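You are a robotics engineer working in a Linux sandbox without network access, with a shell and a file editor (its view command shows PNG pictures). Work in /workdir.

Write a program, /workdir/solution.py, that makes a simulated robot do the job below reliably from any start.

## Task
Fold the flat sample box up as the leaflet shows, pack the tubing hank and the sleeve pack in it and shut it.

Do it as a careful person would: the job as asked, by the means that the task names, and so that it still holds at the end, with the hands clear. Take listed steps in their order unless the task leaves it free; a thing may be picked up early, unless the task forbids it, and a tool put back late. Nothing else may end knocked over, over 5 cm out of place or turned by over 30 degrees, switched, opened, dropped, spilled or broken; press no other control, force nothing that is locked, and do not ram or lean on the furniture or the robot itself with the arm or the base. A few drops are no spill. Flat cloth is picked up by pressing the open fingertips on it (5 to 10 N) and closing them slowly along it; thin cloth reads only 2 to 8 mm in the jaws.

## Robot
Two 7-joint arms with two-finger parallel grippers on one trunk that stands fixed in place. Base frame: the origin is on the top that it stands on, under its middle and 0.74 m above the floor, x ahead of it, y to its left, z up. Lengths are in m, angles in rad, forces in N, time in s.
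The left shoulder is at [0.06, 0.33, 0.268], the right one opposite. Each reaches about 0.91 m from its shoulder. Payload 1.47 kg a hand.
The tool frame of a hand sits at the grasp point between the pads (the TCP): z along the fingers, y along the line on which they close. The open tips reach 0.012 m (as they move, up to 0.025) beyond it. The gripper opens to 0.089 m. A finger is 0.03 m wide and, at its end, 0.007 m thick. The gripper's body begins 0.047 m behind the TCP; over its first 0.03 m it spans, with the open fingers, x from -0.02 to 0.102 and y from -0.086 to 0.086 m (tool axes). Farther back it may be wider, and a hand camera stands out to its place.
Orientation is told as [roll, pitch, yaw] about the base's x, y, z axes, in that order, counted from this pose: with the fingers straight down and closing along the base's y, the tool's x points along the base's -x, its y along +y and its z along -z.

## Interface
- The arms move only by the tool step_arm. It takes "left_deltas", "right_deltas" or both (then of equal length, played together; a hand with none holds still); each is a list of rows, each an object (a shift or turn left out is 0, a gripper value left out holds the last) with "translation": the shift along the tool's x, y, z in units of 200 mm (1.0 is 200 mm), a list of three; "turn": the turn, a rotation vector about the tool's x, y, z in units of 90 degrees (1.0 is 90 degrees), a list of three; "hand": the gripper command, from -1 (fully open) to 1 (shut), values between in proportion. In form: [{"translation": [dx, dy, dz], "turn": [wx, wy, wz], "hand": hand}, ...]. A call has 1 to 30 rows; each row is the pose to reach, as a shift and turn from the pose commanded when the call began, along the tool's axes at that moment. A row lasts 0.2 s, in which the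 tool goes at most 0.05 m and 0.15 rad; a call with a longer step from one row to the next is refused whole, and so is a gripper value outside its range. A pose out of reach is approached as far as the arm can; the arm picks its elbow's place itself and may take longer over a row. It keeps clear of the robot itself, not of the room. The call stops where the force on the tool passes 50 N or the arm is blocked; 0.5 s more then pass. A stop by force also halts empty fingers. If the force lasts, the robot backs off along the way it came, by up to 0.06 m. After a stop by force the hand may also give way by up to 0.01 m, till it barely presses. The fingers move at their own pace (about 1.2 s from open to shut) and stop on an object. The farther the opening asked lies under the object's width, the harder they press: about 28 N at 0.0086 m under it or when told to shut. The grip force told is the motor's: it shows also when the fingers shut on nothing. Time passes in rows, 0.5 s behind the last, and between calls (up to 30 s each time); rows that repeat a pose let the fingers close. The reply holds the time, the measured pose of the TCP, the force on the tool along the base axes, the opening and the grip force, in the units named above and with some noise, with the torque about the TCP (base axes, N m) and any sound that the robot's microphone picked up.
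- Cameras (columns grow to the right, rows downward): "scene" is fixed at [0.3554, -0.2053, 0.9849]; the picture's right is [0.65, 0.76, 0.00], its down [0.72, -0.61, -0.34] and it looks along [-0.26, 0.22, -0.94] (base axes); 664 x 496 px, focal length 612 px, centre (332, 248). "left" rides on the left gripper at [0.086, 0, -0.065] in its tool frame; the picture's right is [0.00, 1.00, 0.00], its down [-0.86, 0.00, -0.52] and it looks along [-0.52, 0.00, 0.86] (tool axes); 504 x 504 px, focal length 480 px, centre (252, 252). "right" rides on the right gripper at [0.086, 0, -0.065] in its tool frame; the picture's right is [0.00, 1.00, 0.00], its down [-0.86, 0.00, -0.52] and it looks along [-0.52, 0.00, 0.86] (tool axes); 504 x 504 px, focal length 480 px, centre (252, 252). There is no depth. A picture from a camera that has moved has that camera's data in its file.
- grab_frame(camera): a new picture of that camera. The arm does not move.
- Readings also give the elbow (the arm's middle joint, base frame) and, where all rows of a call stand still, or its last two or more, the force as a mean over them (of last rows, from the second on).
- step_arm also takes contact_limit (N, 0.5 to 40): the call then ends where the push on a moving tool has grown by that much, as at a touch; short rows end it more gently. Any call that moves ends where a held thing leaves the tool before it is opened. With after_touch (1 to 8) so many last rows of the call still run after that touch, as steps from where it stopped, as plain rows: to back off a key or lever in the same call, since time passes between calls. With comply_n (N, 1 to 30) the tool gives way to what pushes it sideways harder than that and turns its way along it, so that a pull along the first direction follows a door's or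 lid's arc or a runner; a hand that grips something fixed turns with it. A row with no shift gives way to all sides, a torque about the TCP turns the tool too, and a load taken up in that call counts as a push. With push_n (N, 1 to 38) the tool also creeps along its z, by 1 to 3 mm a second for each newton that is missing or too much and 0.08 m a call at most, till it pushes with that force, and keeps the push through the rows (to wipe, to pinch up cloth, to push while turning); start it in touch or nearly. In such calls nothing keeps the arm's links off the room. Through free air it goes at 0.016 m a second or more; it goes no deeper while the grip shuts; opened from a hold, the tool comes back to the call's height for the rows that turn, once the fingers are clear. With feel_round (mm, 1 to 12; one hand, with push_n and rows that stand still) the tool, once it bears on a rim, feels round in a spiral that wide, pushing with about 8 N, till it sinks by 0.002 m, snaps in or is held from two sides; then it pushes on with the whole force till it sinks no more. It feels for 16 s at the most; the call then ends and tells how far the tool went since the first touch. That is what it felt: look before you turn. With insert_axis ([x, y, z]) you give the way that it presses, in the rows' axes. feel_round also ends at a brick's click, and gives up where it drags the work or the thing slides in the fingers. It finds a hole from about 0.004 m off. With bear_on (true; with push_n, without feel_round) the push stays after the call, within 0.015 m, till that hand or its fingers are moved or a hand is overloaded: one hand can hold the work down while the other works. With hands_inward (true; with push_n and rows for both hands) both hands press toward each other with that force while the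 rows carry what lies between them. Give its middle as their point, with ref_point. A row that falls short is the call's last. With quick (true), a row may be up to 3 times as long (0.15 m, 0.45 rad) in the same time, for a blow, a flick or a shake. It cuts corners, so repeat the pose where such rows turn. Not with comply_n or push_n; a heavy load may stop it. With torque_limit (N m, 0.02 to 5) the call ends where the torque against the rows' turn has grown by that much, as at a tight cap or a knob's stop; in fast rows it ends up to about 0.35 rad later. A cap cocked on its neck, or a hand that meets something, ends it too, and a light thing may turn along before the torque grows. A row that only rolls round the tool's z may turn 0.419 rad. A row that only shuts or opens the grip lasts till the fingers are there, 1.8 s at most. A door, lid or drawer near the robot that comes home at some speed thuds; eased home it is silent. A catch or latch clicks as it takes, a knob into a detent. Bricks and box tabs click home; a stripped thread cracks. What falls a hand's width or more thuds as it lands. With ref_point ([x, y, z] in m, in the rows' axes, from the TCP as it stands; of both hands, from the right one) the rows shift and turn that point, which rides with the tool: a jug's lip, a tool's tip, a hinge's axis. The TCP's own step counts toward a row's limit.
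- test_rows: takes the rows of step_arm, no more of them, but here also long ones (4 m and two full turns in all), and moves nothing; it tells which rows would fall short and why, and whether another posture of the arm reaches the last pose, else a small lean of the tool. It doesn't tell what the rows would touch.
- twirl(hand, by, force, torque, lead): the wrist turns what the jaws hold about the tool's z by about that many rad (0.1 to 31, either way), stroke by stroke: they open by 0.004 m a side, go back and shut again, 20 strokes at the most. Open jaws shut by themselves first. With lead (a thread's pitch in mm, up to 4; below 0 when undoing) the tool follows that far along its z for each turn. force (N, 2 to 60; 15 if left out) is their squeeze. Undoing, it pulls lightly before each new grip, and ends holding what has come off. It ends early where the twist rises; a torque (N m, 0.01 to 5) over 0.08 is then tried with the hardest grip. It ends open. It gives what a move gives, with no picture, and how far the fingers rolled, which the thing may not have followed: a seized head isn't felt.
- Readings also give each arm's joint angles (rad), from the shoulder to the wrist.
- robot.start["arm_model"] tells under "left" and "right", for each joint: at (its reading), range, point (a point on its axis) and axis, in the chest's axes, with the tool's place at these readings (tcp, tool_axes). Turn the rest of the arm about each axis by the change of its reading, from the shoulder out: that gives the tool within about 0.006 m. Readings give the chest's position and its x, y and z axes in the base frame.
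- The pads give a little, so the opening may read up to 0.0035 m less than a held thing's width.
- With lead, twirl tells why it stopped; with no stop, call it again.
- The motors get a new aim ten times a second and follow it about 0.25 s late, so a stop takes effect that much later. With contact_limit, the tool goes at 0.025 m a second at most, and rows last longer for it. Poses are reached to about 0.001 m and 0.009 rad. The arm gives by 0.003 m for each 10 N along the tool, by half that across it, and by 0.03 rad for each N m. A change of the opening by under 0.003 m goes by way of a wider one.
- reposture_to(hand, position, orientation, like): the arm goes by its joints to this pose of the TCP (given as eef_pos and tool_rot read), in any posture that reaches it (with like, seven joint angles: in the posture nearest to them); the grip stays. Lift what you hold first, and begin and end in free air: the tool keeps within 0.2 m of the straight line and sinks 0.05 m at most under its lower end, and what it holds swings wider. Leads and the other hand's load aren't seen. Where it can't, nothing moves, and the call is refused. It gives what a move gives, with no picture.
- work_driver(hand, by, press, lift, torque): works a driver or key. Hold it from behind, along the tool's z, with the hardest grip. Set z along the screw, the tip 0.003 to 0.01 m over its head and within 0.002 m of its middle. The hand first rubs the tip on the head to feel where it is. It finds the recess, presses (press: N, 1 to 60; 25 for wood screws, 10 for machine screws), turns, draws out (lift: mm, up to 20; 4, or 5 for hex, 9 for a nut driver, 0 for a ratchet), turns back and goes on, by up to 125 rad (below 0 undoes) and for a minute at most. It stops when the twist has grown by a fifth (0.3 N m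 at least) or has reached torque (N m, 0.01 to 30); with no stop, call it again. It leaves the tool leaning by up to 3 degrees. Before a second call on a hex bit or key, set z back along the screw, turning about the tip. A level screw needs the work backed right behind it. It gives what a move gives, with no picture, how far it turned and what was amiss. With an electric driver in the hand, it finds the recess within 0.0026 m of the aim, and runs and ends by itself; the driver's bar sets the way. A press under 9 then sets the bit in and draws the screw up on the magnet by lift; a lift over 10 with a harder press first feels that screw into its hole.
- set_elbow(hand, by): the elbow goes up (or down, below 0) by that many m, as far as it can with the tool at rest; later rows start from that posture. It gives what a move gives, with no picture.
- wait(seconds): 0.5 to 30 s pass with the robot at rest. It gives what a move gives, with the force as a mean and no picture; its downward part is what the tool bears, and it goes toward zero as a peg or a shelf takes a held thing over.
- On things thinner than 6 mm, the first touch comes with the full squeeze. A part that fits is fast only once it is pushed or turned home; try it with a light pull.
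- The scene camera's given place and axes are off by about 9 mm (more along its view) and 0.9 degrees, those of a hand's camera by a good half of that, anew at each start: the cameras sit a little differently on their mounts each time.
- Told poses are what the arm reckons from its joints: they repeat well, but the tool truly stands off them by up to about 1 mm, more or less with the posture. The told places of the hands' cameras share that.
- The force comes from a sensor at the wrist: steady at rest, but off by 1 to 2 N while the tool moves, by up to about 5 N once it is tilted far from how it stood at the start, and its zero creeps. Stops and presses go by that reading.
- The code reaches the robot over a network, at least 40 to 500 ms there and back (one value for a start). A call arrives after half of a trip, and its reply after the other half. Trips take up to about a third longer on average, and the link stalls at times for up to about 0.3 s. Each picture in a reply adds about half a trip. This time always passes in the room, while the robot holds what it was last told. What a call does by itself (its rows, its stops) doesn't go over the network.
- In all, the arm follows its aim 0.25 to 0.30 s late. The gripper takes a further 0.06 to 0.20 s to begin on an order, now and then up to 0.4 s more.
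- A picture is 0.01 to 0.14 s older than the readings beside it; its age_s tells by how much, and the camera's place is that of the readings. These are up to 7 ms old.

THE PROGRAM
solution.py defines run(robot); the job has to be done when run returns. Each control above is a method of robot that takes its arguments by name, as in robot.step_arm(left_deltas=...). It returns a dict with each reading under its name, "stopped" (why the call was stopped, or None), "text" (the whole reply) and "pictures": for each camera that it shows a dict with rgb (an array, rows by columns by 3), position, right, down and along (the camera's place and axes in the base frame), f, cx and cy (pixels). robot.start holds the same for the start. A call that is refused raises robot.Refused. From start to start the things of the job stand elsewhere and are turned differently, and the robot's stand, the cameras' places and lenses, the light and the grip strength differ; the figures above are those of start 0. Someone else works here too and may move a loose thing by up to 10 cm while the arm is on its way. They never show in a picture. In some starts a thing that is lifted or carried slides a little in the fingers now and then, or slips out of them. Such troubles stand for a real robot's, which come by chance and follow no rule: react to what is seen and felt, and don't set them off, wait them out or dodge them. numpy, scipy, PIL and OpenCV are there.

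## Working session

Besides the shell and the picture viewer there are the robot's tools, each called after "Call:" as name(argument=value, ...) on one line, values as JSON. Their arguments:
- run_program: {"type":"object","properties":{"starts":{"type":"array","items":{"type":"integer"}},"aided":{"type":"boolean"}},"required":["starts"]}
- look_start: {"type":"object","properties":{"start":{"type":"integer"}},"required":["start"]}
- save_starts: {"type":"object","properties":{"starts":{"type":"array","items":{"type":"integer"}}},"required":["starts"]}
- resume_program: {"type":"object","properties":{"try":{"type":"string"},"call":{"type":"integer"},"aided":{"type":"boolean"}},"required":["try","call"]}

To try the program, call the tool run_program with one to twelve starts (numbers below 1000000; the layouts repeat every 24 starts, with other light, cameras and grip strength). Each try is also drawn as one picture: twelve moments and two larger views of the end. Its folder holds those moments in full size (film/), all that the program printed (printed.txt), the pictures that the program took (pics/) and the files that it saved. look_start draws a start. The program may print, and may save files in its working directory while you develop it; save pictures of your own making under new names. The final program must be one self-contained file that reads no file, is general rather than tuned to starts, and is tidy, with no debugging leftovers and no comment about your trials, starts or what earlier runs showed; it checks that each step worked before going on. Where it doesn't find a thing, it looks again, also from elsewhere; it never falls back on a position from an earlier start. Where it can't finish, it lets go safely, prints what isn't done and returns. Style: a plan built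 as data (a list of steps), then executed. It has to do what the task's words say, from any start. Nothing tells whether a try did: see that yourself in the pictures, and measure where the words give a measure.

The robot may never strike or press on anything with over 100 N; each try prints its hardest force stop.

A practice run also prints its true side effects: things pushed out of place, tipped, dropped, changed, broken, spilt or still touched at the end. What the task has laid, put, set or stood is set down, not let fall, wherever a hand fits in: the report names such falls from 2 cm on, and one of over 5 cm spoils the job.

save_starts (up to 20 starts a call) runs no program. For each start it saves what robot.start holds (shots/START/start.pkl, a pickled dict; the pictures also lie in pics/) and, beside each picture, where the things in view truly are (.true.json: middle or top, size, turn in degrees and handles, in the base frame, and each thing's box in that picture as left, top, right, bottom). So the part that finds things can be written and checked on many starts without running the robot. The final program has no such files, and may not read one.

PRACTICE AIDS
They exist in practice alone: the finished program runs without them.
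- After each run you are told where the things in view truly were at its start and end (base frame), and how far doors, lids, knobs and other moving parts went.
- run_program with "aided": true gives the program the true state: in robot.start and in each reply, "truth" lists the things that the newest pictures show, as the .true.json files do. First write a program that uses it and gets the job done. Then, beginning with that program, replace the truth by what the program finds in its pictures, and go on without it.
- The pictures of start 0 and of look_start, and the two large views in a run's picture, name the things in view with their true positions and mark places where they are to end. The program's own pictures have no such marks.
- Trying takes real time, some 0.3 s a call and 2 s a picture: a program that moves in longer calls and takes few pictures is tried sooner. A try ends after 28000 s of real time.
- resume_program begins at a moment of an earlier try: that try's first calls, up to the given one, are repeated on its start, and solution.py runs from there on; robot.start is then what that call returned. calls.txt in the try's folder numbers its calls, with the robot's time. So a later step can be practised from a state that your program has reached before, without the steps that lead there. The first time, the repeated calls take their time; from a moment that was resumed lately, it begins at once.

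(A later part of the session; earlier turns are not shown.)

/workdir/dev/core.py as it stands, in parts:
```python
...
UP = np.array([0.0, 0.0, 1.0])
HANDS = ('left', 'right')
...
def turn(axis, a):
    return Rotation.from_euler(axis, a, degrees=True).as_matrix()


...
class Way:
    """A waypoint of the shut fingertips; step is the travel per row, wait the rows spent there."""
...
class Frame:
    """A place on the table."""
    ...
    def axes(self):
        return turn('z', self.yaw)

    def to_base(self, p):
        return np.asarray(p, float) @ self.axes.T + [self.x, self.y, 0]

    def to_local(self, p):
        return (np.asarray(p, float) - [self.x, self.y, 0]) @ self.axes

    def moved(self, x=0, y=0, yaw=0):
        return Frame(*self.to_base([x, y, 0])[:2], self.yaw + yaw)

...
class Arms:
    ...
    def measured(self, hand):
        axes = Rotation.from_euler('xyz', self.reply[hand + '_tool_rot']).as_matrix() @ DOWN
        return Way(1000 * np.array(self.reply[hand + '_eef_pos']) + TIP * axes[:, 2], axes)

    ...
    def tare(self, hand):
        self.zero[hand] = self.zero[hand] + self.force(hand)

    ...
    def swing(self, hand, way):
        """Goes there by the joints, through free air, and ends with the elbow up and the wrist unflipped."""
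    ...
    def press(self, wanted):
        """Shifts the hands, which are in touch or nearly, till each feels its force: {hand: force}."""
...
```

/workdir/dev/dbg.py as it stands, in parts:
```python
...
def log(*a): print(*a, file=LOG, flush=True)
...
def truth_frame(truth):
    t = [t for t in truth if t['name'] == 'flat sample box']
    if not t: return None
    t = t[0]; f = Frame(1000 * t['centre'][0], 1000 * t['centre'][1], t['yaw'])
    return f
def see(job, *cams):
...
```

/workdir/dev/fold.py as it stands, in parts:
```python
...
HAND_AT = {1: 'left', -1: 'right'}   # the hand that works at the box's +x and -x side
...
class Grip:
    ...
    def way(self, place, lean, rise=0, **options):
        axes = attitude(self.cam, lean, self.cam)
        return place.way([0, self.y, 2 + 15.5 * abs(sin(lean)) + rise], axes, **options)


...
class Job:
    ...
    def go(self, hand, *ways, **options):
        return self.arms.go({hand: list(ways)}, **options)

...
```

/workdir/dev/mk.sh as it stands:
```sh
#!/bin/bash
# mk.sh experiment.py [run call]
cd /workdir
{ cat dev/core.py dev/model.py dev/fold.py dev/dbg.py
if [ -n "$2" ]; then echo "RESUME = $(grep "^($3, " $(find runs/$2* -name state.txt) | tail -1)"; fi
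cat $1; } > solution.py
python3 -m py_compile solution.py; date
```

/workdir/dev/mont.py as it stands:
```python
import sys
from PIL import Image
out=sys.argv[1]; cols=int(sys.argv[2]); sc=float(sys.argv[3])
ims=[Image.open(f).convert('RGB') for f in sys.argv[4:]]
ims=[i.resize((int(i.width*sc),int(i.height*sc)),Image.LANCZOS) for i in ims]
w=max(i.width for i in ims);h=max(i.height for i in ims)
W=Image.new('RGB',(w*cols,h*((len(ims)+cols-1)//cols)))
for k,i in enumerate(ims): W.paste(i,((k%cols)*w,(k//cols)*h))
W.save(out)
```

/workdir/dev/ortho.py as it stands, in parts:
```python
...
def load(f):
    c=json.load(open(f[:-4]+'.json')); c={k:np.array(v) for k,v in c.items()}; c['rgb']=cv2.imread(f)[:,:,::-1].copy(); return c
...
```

```bash
cd /workdir; python3 dev/mont.py tmp/m.png 3 0.75 runs/072_start5/pics/264_scene.png runs/072_start5/pics/273_left.png runs/072_start5/pics/265_left.png runs/072_start5/film/08_526s.png runs/072_start5/film/09_579s.png runs/072_start5/pics/305_scene.png
```

```text
(no output)
```

View /workdir/tmp/m.png

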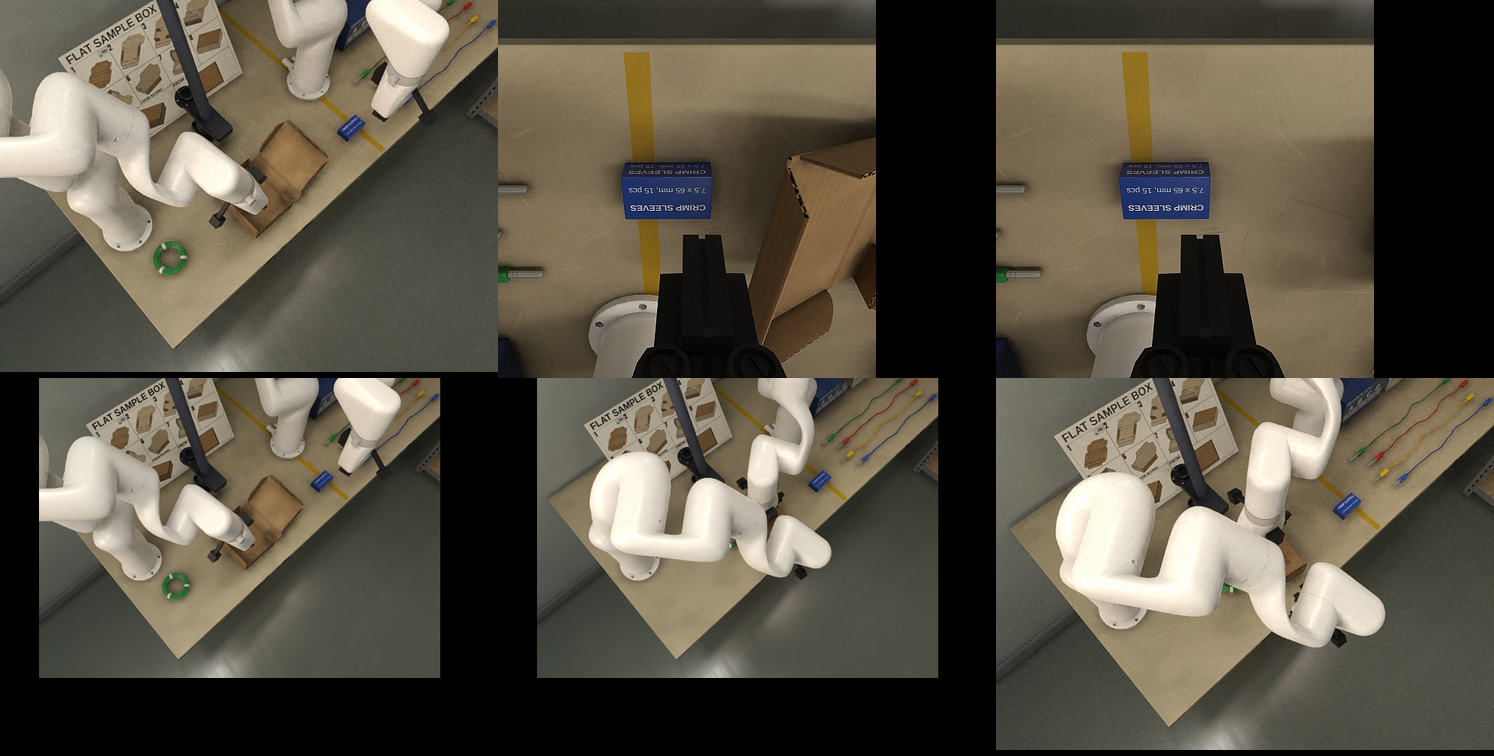

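```bash
cd /workdir; ls runs/072_start7/film | tr '\n' ' '; python3 dev/mont.py tmp/m.png 4 0.55 runs/072_start7/film/*.png; sed -n 5,18p runs/072_start7/log.txt | cut -c1-150
```

```text
00_0s.png 01_20s.png 02_37s.png 03_61s.png 04_85s.png 05_106s.png 06_141s.png 07_171s.png 08_217s.png 09_277s.png 10_330s.png 11_403s.png #6 10s | l [232.4 -138.3 250.2] e[0. -0.1 -0. ] F[-0. -0. -0.] g88.7
#7 11s | l [266.7 -20.6 120.2] e[0. 0. 0.] F[0.3 -0.2 0.1] g88.7 q[39 -45 0 167 -3 68 -17]
#8 13s | l [266.4 -19. 4.3] e[0. 1.1 -0.4] F[0.2 -0.1 0. ] g88.7
#9 15s | l [266.4 -18.9 4.5] e[0. 1.2 -0.2] F[0.1 0.1 0.4] g70.0
#10 17s | l [266.4 -19.8 18.7] e[-0. 0.3 -0. ] F[0.2 0.1 -0.3] g70.0
#11 20s | l [350.2 -44.8 18.1] e[-0.5 0.9 -0.6] F[-0.2 -0.1 -0.3] g70.0
#12 22s | l [350.3 -44.2 4.8] e[-0.5 1.4 -0.4] F[0.1 0. 0. ] g70.0
#13 23s | l [350.2 -44.3 4.8] e[-0.6 1.4 -0.4] F[-0. -0.1 -0. ] g79.3
#14 25s | l [350. -45. 104.6] e[-0.7 0.6 -0.1] F[0. -0.3 0.1] g79.3
#15 26s | l [350.2 -44.6 149.4] e[-0.6 1. -0.6] F[0. -0.2 -0.1] g79.3
#16 27s | l [189.9 -123.8 149.9] e[0. 0. 0.] F[-0.2 -0.1 0.1] g79.3 q[27 -26 11 151 6 56 34]
#17 28s | r [-173.7 -195.3 250.1] e[-0.2 0.1 0.1] F[0.1 0.4 -0.1] g88.7
#18 29s | r [-127.1 -167.8 149.7] e[0. 0. 0.] F[-0.4 0.1 0.3] g88.7 q[28 -34 1 156 1 58 29]
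#19 SEE BW=0 FW=0 IW=0 LBE=0 LFE=0 LS=0 RBE=0 RFE=0 RS=0 RW=0 WT=0 box=([0.0, 0.0, 2.0], 0, 0)
```

View /workdir/tmp/m.png

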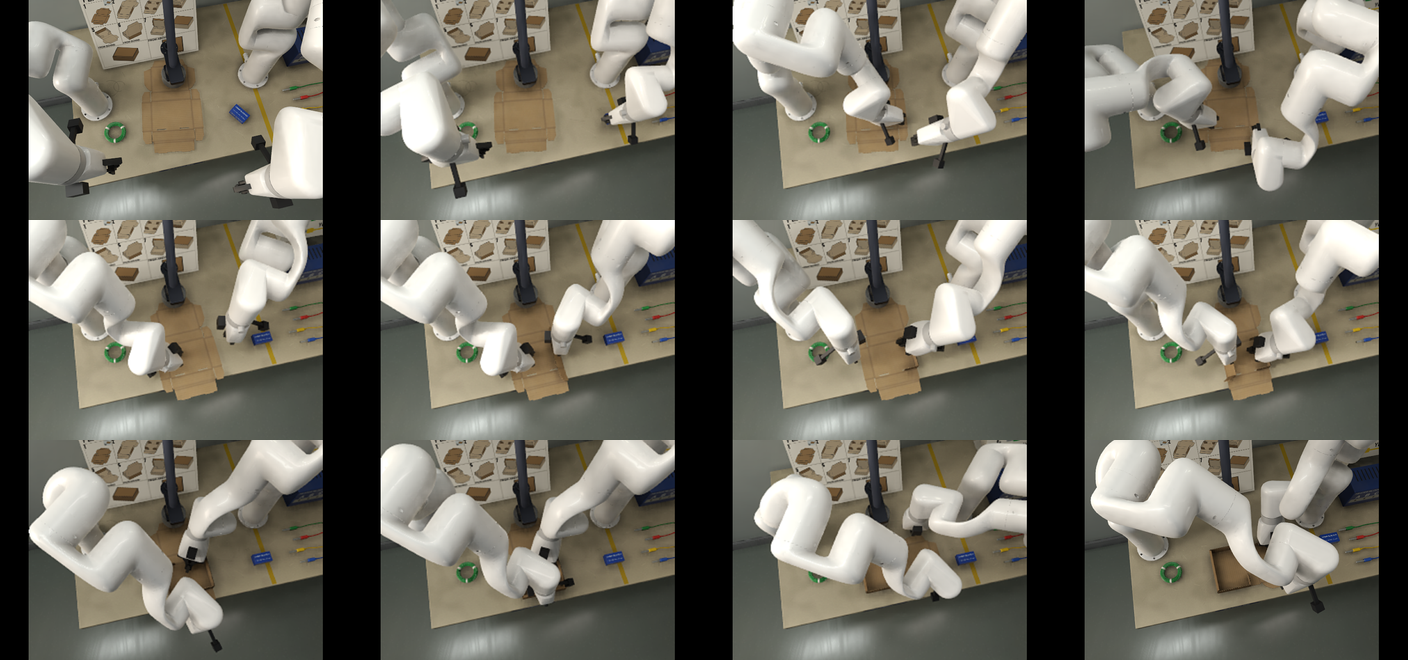

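```bash
cd /workdir
python3 - <<'E'
import json
for s in (17,18):
    for t in json.load(open(f'/workdir/shots/{s}/pics/000_scene.true.json'))['things']:
        if 'box' not in t['name']: print(s,{k:v for k,v in t.items() if k in('name','centre','size','yaw','tilt','foot_top_z')})
E
cat > dev/x21.py <<'E'
VAR = {64: (6, 3), 94: (6, 10), 103: (18, 3), 84: (18, 12)}
def run(robot):
    try: run1(robot)
    except Exception as e:
        import traceback; log('NOTE CRASH', repr(e)[:100], [(f.name, f.lineno) for f in traceback.extract_tb(e.__traceback__)][1:4])
def run1(robot):
    j = Job(robot); j.box = truth_frame(robot.start['truth']); a = j.arms; A = attitude
    F, step = VAR[round(j.box.yaw)]; log('NOTE', F, step)
    a.swing('left', Way(np.array([330., 170, 200]), A(0))); a.swing('right', Way(np.array([330., -240, 200]), A(0)))
    def tips(f, z, **o): return {HAND_AT[s]: [Way(f.to_base([s * 101, -40, z]), turn('z', f.yaw - y0) @ A(0), gap=0, **o)] for s in (1, -1)}
    for d in [(0, -40, 0), (40, 0, 0), (0, 0, 20 if j.box.yaw < 90 else -20)]:
        y0 = j.box.yaw
        a.go(tips(j.box, 40)); a.go(tips(j.box, 7, wait=2)); a.tare('left'); a.tare('right'); a.go(tips(j.box, 2, step=2, wait=1))
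        a.press({h: F * UP for h in HANDS})
        goal = j.box.moved(*d); S = {h: a.aim[h] for h in HANDS}
        fr = [Frame(*p) for p in np.linspace([j.box.x, j.box.y, j.box.yaw], [goal.x, goal.y, goal.yaw], 4)[1:]]
        a.go({h: [f.way(j.box.to_local(S[h].tip), j.box.axes.T @ S[h].axes, step=step) for f in fr] for h in HANDS})
        a.go({h: [Way(a.measured(h).tip + 30 * UP, a.aim[h].axes, step=8)] for h in HANDS})
        log('NOTE asked', d); j.box = see(j, 'left')
E
sh dev/mk.sh dev/x21.py
```

```text
17 {'name': 'tubing hank', 'centre': [0.228, 0.33, 0.009], 'size': [0.084, 0.084, 0.017], 'yaw': -44.0, 'tilt': 0, 'foot_top_z': [0.0, 0.017]}
17 {'name': 'sleeve pack', 'centre': [0.039, -0.151, 0.013], 'size': [0.07, 0.04, 0.025], 'yaw': 166.0, 'tilt': 0, 'foot_top_z': [0.0, 0.025]}
17 {'name': 'leaflet', 'centre': [0.514, 0.07, 0.133], 'size': [0.42, 0.193, 0.265], 'yaw': -84.0, 'tilt': 0, 'foot_top_z': [0.0, 0.265]}
18 {'name': 'tubing hank', 'centre': [0.245, 0.287, 0.009], 'size': [0.084, 0.084, 0.017], 'yaw': 144.0, 'tilt': 0, 'foot_top_z': [0.0, 0.017]}
18 {'name': 'sleeve pack', 'centre': [0.313, -0.115, 0.013], 'size': [0.07, 0.04, 0.025], 'yaw': -118.0, 'tilt': 0, 'foot_top_z': [0.0, 0.025]}
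18 {'name': 'leaflet', 'centre': [0.509, 0.149, 0.133], 'size': [0.42, 0.193, 0.265], 'yaw': -85.0, 'tilt': 0, 'foot_top_z': [0.0, 0.265]}
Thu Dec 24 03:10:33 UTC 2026
```

Call:
run_program(starts=[2,3,9,15], aided=true)

```text
start 2: the program ran to its end; ended at 33 s after 21 calls; force stops 0; side effects: flat box right side is still touched; flat box left side is still touched; picture: runs/073_start2/film.png
truly, at the start (base frame, m): flat sample box middle [0.204, -0.06, 0.002], turned 64.0 degrees; tubing hank middle [0.226, -0.322, 0.009], turned 129.0 degrees; flat sample box inside top [0.203, -0.06, 0.003], turned 64.0 degrees; sleeve pack middle [0.001, 0.148, 0.013], turned 129.0 degrees; flat sample box inner wall middle [0.321, -0.117, 0.002], turned to 0.0 degrees (shut 90.0, open 0.0); flat sample box wall top middle [0.3, -0.107, 0.002], turned to -0.0 degrees (shut 90.0, open 0.0); flat sample box front wall middle [0.28, -0.097, 0.002], turned to -0.0 degrees (shut 90.0, open 0.0); flat sample box right side middle [0.249, 0.031, 0.002], turned to 0.0 degrees (shut 90.0, open 0.0); flat sample box right back ear middle [0.174, 0.067, 0.002], turned to 0.0 degrees (shut 90.0, open 0.0); flat sample box left front ear middle [0.237, -0.188, 0.002], turned to -0.0 degrees (shut 90.0, open 0.0)
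truly, at the end (base frame, m): flat sample box middle [0.238, -0.076, 0.002], turned 64.0 degrees; tubing hank middle [0.226, -0.322, 0.009], turned 129.0 degrees; flat sample box inside top [0.236, -0.075, 0.003], turned 64.0 degrees; sleeve pack middle [0.001, 0.148, 0.013], turned 129.0 degrees; flat sample box right side middle [0.283, 0.015, 0.002], turned to -0.0 degrees (shut 90.0, open 0.0); flat sample box left side middle [0.193, -0.167, 0.002], turned to -0.0 degrees (shut 90.0, open 0.0); flat sample box left front ear middle [0.27, -0.204, 0.002], turned to 0.2 degrees (shut 90.0, open 0.0); flat sample box right front ear middle [0.359, -0.023, 0.002], turned to 0.2 degrees (shut 90.0, open 0.0); flat sample box front wall middle [0.313, -0.113, 0.002], turned to 0.1 degrees (shut 90.0, open 0.0); flat sample box wall top middle [0.334, -0.123, 0.002], turned to -0.0 degrees (shut 90.0, open 0.0); flat sample box right back ear middle [0.208, 0.051, 0.002], turned to 0.1 degrees (shut 90.0, open 0.0); flat sample box left back ear middle [0.119, -0.13, 0.002], turned to 0.1 degrees (shut 90.0, open 0.0); flat sample box inner wall middle [0.354, -0.133, 0.002], turned to -0.0 degrees (shut 90.0, open 0.0); flat sample box back wall middle [0.163, -0.039, 0.002], turned to -0.0 degrees (shut 90.0, open 0.0); flat sample box right lid wing middle [0.13, 0.079, 0.002], turned to 0.0 degrees (shut 90.0, open 0.0); flat sample box left lid wing middle [0.05, -0.085, 0.002], turned to 0.0 degrees (shut 90.0, open 0.0)
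truly, parts that move: flat sample box inner wall turns from 90 (shut) to 0 (open) degrees: 0 at the start, 0 to 0 on the way, -0 at the end; flat sample box wall top turns from 90 (shut) to 0 (open) degrees: -0 at the start, -0 to -0 on the way, -0 at the end; flat sample box front wall turns from 90 (shut) to 0 (open) degrees: -0 at the start, -0 to 0.1 on the way, 0.1 at the end; flat sample box right side turns from 90 (shut) to 0 (open) degrees: 0 at the start, 0 to 0 on the way, -0 at the end; flat sample box right back ear turns from 90 (shut) to 0 (open) degrees: 0 at the start, 0 to 0.1 on the way, 0.1 at the end; flat sample box left front ear turns from 90 (shut) to 0 (open) degrees: -0 at the start, -0 to 0.2 on the way, 0.2 at the end; flat sample box right lid wing turns from 90 (shut) to 0 (open) degrees: 0 at the start, 0 to 0 on the way, 0 at the end; flat sample box back wall turns from 90 (shut) to 0 (open) degrees: -0 at the start, -0 to -0 on the way, -0 at the end

start 3: the program ran to its end; ended at 38 s after 23 calls; force stops 0; side effects: none; picture: runs/073_start3/film.png
truly, at the start (base frame, m): flat sample box middle [0.197, -0.048, 0.002], turned 94.0 degrees; tubing hank middle [0.203, -0.279, 0.009], turned -18.0 degrees; flat sample box inside top [0.195, -0.048, 0.003], turned 94.0 degrees; sleeve pack middle [0.032, 0.187, 0.013], turned 43.0 degrees; flat sample box right front ear middle [0.276, 0.058, 0.002], turned to -0.0 degrees (shut 90.0, open 0.0); flat sample box inner wall middle [0.326, -0.04, 0.002], turned to 0.0 degrees (shut 90.0, open 0.0); flat sample box wall top middle [0.304, -0.041, 0.002], turned to -0.0 degrees (shut 90.0, open 0.0); flat sample box front wall middle [0.281, -0.043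, 0.002], turned to -0.0 degrees (shut 90.0, open 0.0); flat sample box right side middle [0.191, 0.053, 0.002], turned to 0.0 degrees (shut 90.0, open 0.0); flat sample box left front ear middle [0.288, -0.144, 0.002], turned to -0.0 degrees (shut 90.0, open 0.0); flat sample box right back ear middle [0.108, 0.047, 0.002], turned to 0.0 degrees (shut 90.0, open 0.0); flat sample box left side middle [0.203, -0.149, 0.002], turned to 0.0 degrees (shut 90.0, open 0.0); flat sample box back wall middle [0.113, -0.053, 0.002], turned to -0.0 degrees (shut 90.0, open 0.0); flat sample box left back ear middle [0.121, -0.154, 0.002], turned to 0.0 degrees (shut 90.0, open 0.0)
truly, at the end (base frame, m): flat sample box middle [0.232, -0.014, 0.002], turned 80.0 degrees; tubing hank middle [0.203, -0.279, 0.009], turned -18.0 degrees; flat sample box inside top [0.23, -0.013, 0.003], turned 80.0 degrees; sleeve pack middle [0.032, 0.187, 0.013], turned 43.0 degrees; flat sample box left side middle [0.214, -0.113, 0.002], turned to -0.0 degrees (shut 90.0, open 0.0); flat sample box right front ear middle [0.333, 0.071, 0.002], turned to 0.1 degrees (shut 90.0, open 0.0); flat sample box right side middle [0.249, 0.086, 0.002], turned to -0.0 degrees (shut 90.0, open 0.0); flat sample box left front ear middle [0.298, -0.128, 0.002], turned to 0.2 degrees (shut 90.0, open 0.0); flat sample box front wall middle [0.314, -0.028, 0.002], turned to 0.1 degrees (shut 90.0, open 0.0); flat sample box left back ear middle [0.132, -0.099, 0.002], turned to 0.2 degrees (shut 90.0, open 0.0); flat sample box wall top middle [0.337, -0.032, 0.002], turned to -0.0 degrees (shut 90.0, open 0.0); flat sample box inner wall middle [0.359, -0.036, 0.002], turned to -0.0 degrees (shut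 90.0, open 0.0); flat sample box right back ear middle [0.167, 0.1, 0.002], turned to 0.2 degrees (shut 90.0, open 0.0); flat sample box back wall middle [0.149, 0.001, 0.002], turned to -0.0 degrees (shut 90.0, open 0.0); flat sample box left lid wing middle [0.054, -0.075, 0.002], turned to 0.0 degrees (shut 90.0, open 0.0); flat sample box right lid wing middle [0.085, 0.105, 0.002], turned to 0.0 degrees (shut 90.0, open 0.0)
truly, parts that move: flat sample box right front ear turns from 90 (shut) to 0 (open) degrees: -0 at the start, -0 to 0.2 on the way, 0.1 at the end; flat sample box inner wall turns from 90 (shut) to 0 (open) degrees: 0 at the start, 0 to 0 on the way, -0 at the end; flat sample box wall top turns from 90 (shut) to 0 (open) degrees: -0 at the start, -0 to -0 on the way, -0 at the end; flat sample box front wall turns from 90 (shut) to 0 (open) degrees: -0 at the start, -0 to 0.1 on the way, 0.1 at the end; flat sample box right side turns from 90 (shut) to 0 (open) degrees: 0 at the start, -0.1 to 0 on the way, -0 at the end; flat sample box left front ear turns from 90 (shut) to 0 (open) degrees: -0 at the start, -0 to 0.2 on the way, 0.2 at the end; flat sample box right back ear turns from 90 (shut) to 0 (open) degrees: 0 at the start, 0 to 0.2 on the way, 0.2 at the end; flat sample box left side turns from 90 (shut) to 0 (open) degrees: 0 at the start, 0 to 0 on the way, -0 at the end

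start 9: the program ran to its end; ended at 42 s after 25 calls; force stops 0; side effects: none; picture: runs/073_start9/film.png
truly, at the start (base frame, m): flat sample box middle [0.197, -0.016, 0.002], turned 103.0 degrees; tubing hank middle [0.152, -0.256, 0.009], turned 91.0 degrees; flat sample box inside top [0.195, -0.016, 0.003], turned 103.0 degrees; sleeve pack middle [0.151, 0.253, 0.013], turned -135.0 degrees; flat sample box left front ear middle [0.303, -0.094, 0.002], turned to -0.0 degrees (shut 90.0, open 0.0); flat sample box right front ear middle [0.256, 0.102, 0.002], turned to -0.0 degrees (shut 90.0, open 0.0); flat sample box inner wall middle [0.323, 0.015, 0.002], turned to 0.0 degrees (shut 90.0, open 0.0); flat sample box wall top middle [0.301, 0.009, 0.002], turned to -0.0 degrees (shut 90.0, open 0.0); flat sample box front wall middle [0.278, 0.004, 0.002], turned to -0.0 degrees (shut 90.0, open 0.0); flat sample box left side middle [0.221, -0.114, 0.002], turned to 0.0 degrees (shut 90.0, open 0.0); flat sample box right side middle [0.173, 0.083, 0.002], turned to 0.0 degrees (shut 90.0, open 0.0); flat sample box left back ear middle [0.14, -0.133, 0.002], turned to 0.0 degrees (shut 90.0, open 0.0); yellow probe sleeve middle [0.252, 0.449, 0.007], turned -90.0 degrees; flat sample box back wall middle [0.116, -0.035, 0.002], turned to -0.0 degrees (shut 90.0, open 0.0); flat sample box right back ear middle [0.093, 0.063, 0.002], turned to 0.0 degrees (shut 90.0, open 0.0)
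truly, at the end (base frame, m): flat sample box middle [0.222, 0.031, 0.002], turned 85.0 degrees; tubing hank middle [0.152, -0.256, 0.009], turned 91.0 degrees; flat sample box inside top [0.221, 0.031, 0.003], turned 85.0 degrees; flat sample box left side middle [0.213, -0.07, 0.002], turned to -0.0 degrees (shut 90.0, open 0.0); flat sample box right side middle [0.232, 0.132, 0.002], turned to -0.0 degrees (shut 90.0, open 0.0); flat sample box right front ear middle [0.316, 0.123, 0.002], turned to 0.3 degrees (shut 90.0, open 0.0); flat sample box left front ear middle [0.297, -0.078, 0.002], turned to 0.3 degrees (shut 90.0, open 0.0); flat sample box front wall middle [0.306, 0.023, 0.002], turned to 0.1 degrees (shut 90.0, open 0.0); flat sample box wall top middle [0.328, 0.021, 0.002], turned to -0.0 degrees (shut 90.0, open 0.0); flat sample box left back ear middle [0.13, -0.062, 0.002], turned to 0.3 degrees (shut 90.0, open 0.0); flat sample box right back ear middle [0.149, 0.139, 0.002], turned to 0.2 degrees (shut 90.0, open 0.0); flat sample box inner wall middle [0.351, 0.019, 0.002], turned to -0.0 degrees (shut 90.0, open 0.0); flat sample box back wall middle [0.139, 0.039, 0.002], turned to -0.0 degrees (shut 90.0, open 0.0); flat sample box left lid wing middle [0.05, -0.044, 0.002], turned to 0.0 degrees (shut 90.0, open 0.0); flat sample box right lid wing middle [0.067, 0.137, 0.002], turned to 0.0 degrees (shut 90.0, open 0.0); flat sample box lid middle [0.061, 0.046, 0.002], turned to 0.0 degrees (shut 90.0, open 0.0)
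truly, parts that move: flat sample box left front ear turns from 90 (shut) to 0 (open) degrees: -0 at the start, -0 to 0.3 on the way, 0.3 at the end; flat sample box right front ear turns from 90 (shut) to 0 (open) degrees: -0 at the start, -0 to 0.3 on the way, 0.3 at the end; flat sample box inner wall turns from 90 (shut) to 0 (open) degrees: 0 at the start, 0 to 0 on the way, -0 at the end; flat sample box wall top turns from 90 (shut) to 0 (open) degrees: -0 at the start, -0 to -0 on the way, -0 at the end; flat sample box front wall turns from 90 (shut) to 0 (open) degrees: -0 at the start, -0 to 0.1 on the way, 0.1 at the end; flat sample box left side turns from 90 (shut) to 0 (open) degrees: 0 at the start, -0.2 to 0 on the way, -0 at the end; flat sample box right side turns from 90 (shut) to 0 (open) degrees: 0 at the start, -0.1 to 0 on the way, -0 at the end; flat sample box left back ear turns from 90 (shut) to 0 (open) degrees: 0 at the start, 0 to 0.3 on the way, 0.3 at the end

start 15: the program ran to its end; ended at 19 s after 8 calls; force stops 1, the hardest at 50 N; side effects: flat box right side is still touched; flat box left side is still touched; picture: runs/073_start15/film.png
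truly, at the start (base frame, m): flat sample box middle [0.168, -0.083, 0.002], turned 84.0 degrees; tubing hank middle [0.203, -0.314, 0.009], turned -82.0 degrees; flat sample box inside top [0.167, -0.082, 0.003], turned 84.0 degrees; sleeve pack middle [0.09, 0.188, 0.013], turned -140.0 degrees; flat sample box inner wall middle [0.297, -0.095, 0.002], turned to 0.0 degrees (shut 90.0, open 0.0); flat sample box wall top middle [0.275, -0.093, 0.002], turned to -0.0 degrees (shut 90.0, open 0.0); flat sample box right front ear middle [0.263, 0.01, 0.002], turned to -0.0 degrees (shut 90.0, open 0.0); flat sample box front wall middle [0.252, -0.091, 0.002], turned to -0.0 degrees (shut 90.0, open 0.0); flat sample box left front ear middle [0.243, -0.191, 0.002], turned to -0.0 degrees (shut 90.0, open 0.0); flat sample box right side middle [0.178, 0.018, 0.002], turned to 0.0 degrees (shut 90.0, open 0.0); flat sample box left side middle [0.159, -0.183, 0.002], turned to 0.0 degrees (shut 90.0, open 0.0); flat sample box right back ear middle [0.095, 0.026, 0.002], turned to 0.0 degrees (shut 90.0, open 0.0); flat sample box back wall middle [0.085, -0.075, 0.002], turned to -0.0 degrees (shut 90.0, open 0.0); flat sample box left back ear middle [0.076, -0.175, 0.002], turned to 0.0 degrees (shut 90.0, open 0.0)
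truly, at the end (base frame, m): flat sample box middle [0.174, -0.084, 0.002], turned 85.0 degrees; tubing hank middle [0.203, -0.314, 0.009], turned -82.0 degrees; sleeve pack middle [0.09, 0.188, 0.013], turned -140.0 degrees; flat sample box left side middle [0.165, -0.185, 0.002], turned to -0.0 degrees (shut 90.0, open 0.0); flat sample box right side middle [0.183, 0.017, 0.002], turned to -0.0 degrees (shut 90.0, open 0.0); flat sample box right front ear middle [0.268, 0.009, 0.002], turned to 0.4 degrees (shut 90.0, open 0.0); flat sample box left front ear middle [0.25, -0.192, 0.002], turned to 0.3 degrees (shut 90.0, open 0.0); flat sample box front wall middle [0.258, -0.091, 0.002], turned to 0.1 degrees (shut 90.0, open 0.0); flat sample box wall top middle [0.28, -0.093, 0.002], turned to -0.0 degrees (shut 90.0, open 0.0); flat sample box right back ear middle [0.1, 0.024, 0.002], turned to 0.2 degrees (shut 90.0, open 0.0); flat sample box inner wall middle [0.303, -0.095, 0.002], turned to -0.0 degrees (shut 90.0, open 0.0); flat sample box back wall middle [0.091, -0.077, 0.002], turned to -0.0 degrees (shut 90.0, open 0.0); flat sample box right lid wing middle [0.018, 0.021, 0.002], turned to 0.0 degrees (shut 90.0, open 0.0); flat sample box lid middle [0.013, -0.07, 0.002], turned to -0.0 degrees (shut 90.0, open 0.0); leaflet middle [-0.193, -0.146, 0.133], turned 92.0 degrees
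truly, parts that move: flat sample box inner wall turns from 90 (shut) to 0 (open) degrees: 0 at the start, 0 to 0 on the way, -0 at the end; flat sample box wall top turns from 90 (shut) to 0 (open) degrees: -0 at the start, -0 to -0 on the way, -0 at the end; flat sample box right front ear turns from 90 (shut) to 0 (open) degrees: -0 at the start, -0 to 0.4 on the way, 0.4 at the end; flat sample box front wall turns from 90 (shut) to 0 (open) degrees: -0 at the start, -0 to 0.1 on the way, 0.1 at the end; flat sample box left front ear turns from 90 (shut) to 0 (open) degrees: -0 at the start, -0 to 0.3 on the way, 0.3 at the end; flat sample box right side turns from 90 (shut) to 0 (open) degrees: 0 at the start, -0.1 to 0 on the way, -0 at the end; flat sample box left side turns from 90 (shut) to 0 (open) degrees: 0 at the start, -0.1 to 0 on the way, -0 at the end; flat sample box right back ear turns from 90 (shut) to 0 (open) degrees: 0 at the start, 0 to 0.2 on the way, 0.2 at the end
```

```bash
cd /workdir; for d in runs/073*; do echo $d; grep -B2 -A1 -E 'NOTE (asked|CRASH)' $d/log.txt | sed -E 's/SEE.*box=/box/' | awk '/NOTE|box/ || NR%5==1' | cut -c1-200; done
```

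```text
runs/073_start15
#7 18s | l [100. -40. 2.4] e[-4.7 -3.6 8.6] F[0.7 -1.4 17.3] g0.0 | r [-100.1 -41.  2. ] e[2.6 -3.1 5.1] F[0.7 -1.3 16.1] g0.0
NOTE CRASH Failed('a move fell short: stopped in row 3 (left hand): the force on the tool passed its limit at 5 [('run1', 695), ('go', 225)]
runs/073_start2
#8 18s | l [100.6 -78.9 2.7] e[-0.9 -0.4 3.1] F[0. 3.2 7.6] g0.0 | r [-102.2 -79.3 2.4] e[0.5 -0.1 2.5] F[-1.6 3.3 8.6] g0.0
NOTE asked (0, -40, 0)
#10 box([1.0, -38.0, 2.0], 0, 0)
#20 32s | r [-101.3 -40.5 2.7] e[2.3 -1.1 3. ] F[-1.3 -0.9 7.8] g0.0
NOTE CRASH Failed('the fingers found nothing firm to bear on') [('run1', 692), ('press', 264)]
runs/073_start3
#7 17s | l [102.4 -79.1 2.7] e[-0.1 -0.2 1.8] F[0.7 3.1 6.5] g0.0 | r [-100.4 -78.9 2.9] e[1.5 0. 2. ] F[0.4 3.1 7.5] g0.0
NOTE asked (0, -40, 0)
#9 box([-0.0, -35.0, 2.0], 0, 0)
#14 26s | l [139.8 -40.4 2.9] e[-2.5 -1.2 2.4] F[-1.5 0.6 7.2] g0.0 | r [-61.2 -38.5 3.1] e[0.8 -0. 2.5] F[-3.7 0.4 7.9] g0.0
NOTE asked (40, 0, 0)
#16 box([32.0, -1.0, 2.0], 1, 0)
#21 36s | l [83.3 -71.5 2.9] e[0.4 0.1 2.5] F[3.2 2.5 9.8] g0.0 | r [-106.5 -3.7 2.9] e[2.6 -2.6 3.2] F[1. -1.5 6.6] g0.0
NOTE asked (0, 0, -20)
#23 box([-0.0, -1.0, 2.0], -15, 0)
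runs/073_start9
#8 19s | l [101.1 -76.9 2. ] e[-4.7 0.9 6.7] F[-0.6 8.3 18.8] g0.0 | r [-100.9 -76.7 2.4] e[2.5 -0.6 7.7] F[1.5 8.4 23.3] g0.0
NOTE asked (0, -40, 0)
#10 box([-0.0, -36.0, 2.0], 0, 0)
#15 29s | l [138.2 -39.8 2.3] e[-7.4 -2.6 7. ] F[-4.3 0.3 13.4] g0.0 | r [-65.1 -39.8 2.6] e[-1.8 -3.6 6.7] F[-7.6 1. 18.5] g0.0
NOTE asked (40, 0, 0)
#17 box([37.0, 2.0, 2.0], 0, 0)
#23 41s | l [84.9 -70.2 2.1] e[-0.2 1.1 6.8] F[7.1 8. 23.1] g0.0 | r [-106.7 -5.3 2.4] e[3.1 -7.8 8.1] F[-1.5 -6.6 15.6] g0.0
NOTE asked (0, 0, -20)
#25 box([3.0, -1.0, 2.0], -18, 0)
```

```bash
cd /workdir
ls runs/022_start9/pics runs/072_start15/pics | tr '\n' ' ' | sed 's/\.json/J/g; s/[0-9a-z_]*J //g'; cat runs/022_start9/pics/000_left.json | head -c 600; python3 dev/mont.py tmp/m.png 3 1.0 runs/022_start9/pics/00[3-9]_left.png runs/022_start17/pics/00[3-9]_right.png runs/072_start15/pics/0[48]*_left.png runs/072_start15/pics/1[15]*_right.png; python3 -c "
from PIL import Image; print(Image.open('/workdir/tmp/m.png').size)"
```

```text
runs/022_start9/pics: 000_left.png 000_right.png 000_scene.png 004_left.png 005_right.png  runs/072_start15/pics: 000_left.png 000_right.png 000_scene.png 004_left.png 005_right.png 006_scene.png 023_left.png 049_left.png 081_left.png 085_left.png 114_right.png 118_right.png 144_right.png 148_right.png 150_right.png 158_right.png 166_right.png 173_right.png 215_left.png 235_right.png 248_right.png 253_right.png 256_right.png 259_right.png 264_scene.png 265_left.png 287_left.png 300_scene.png 303_scene.png 306_scene.png 310_scene.png 314_scene.png 316_scene.png 318_left.png 319_scene.png {"position": [0.3405, 0.1754, 0.3122], "right": [0.0051, 1.0, 0.0032], "down": [0.8569, -0.0059, 0.5155], "along": [0.5155, 0.0001, -0.8569], "f": 480.0, "cx": 252.0, "cy": 252.0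, "age_s": 0.05}(1512, 1512)
```

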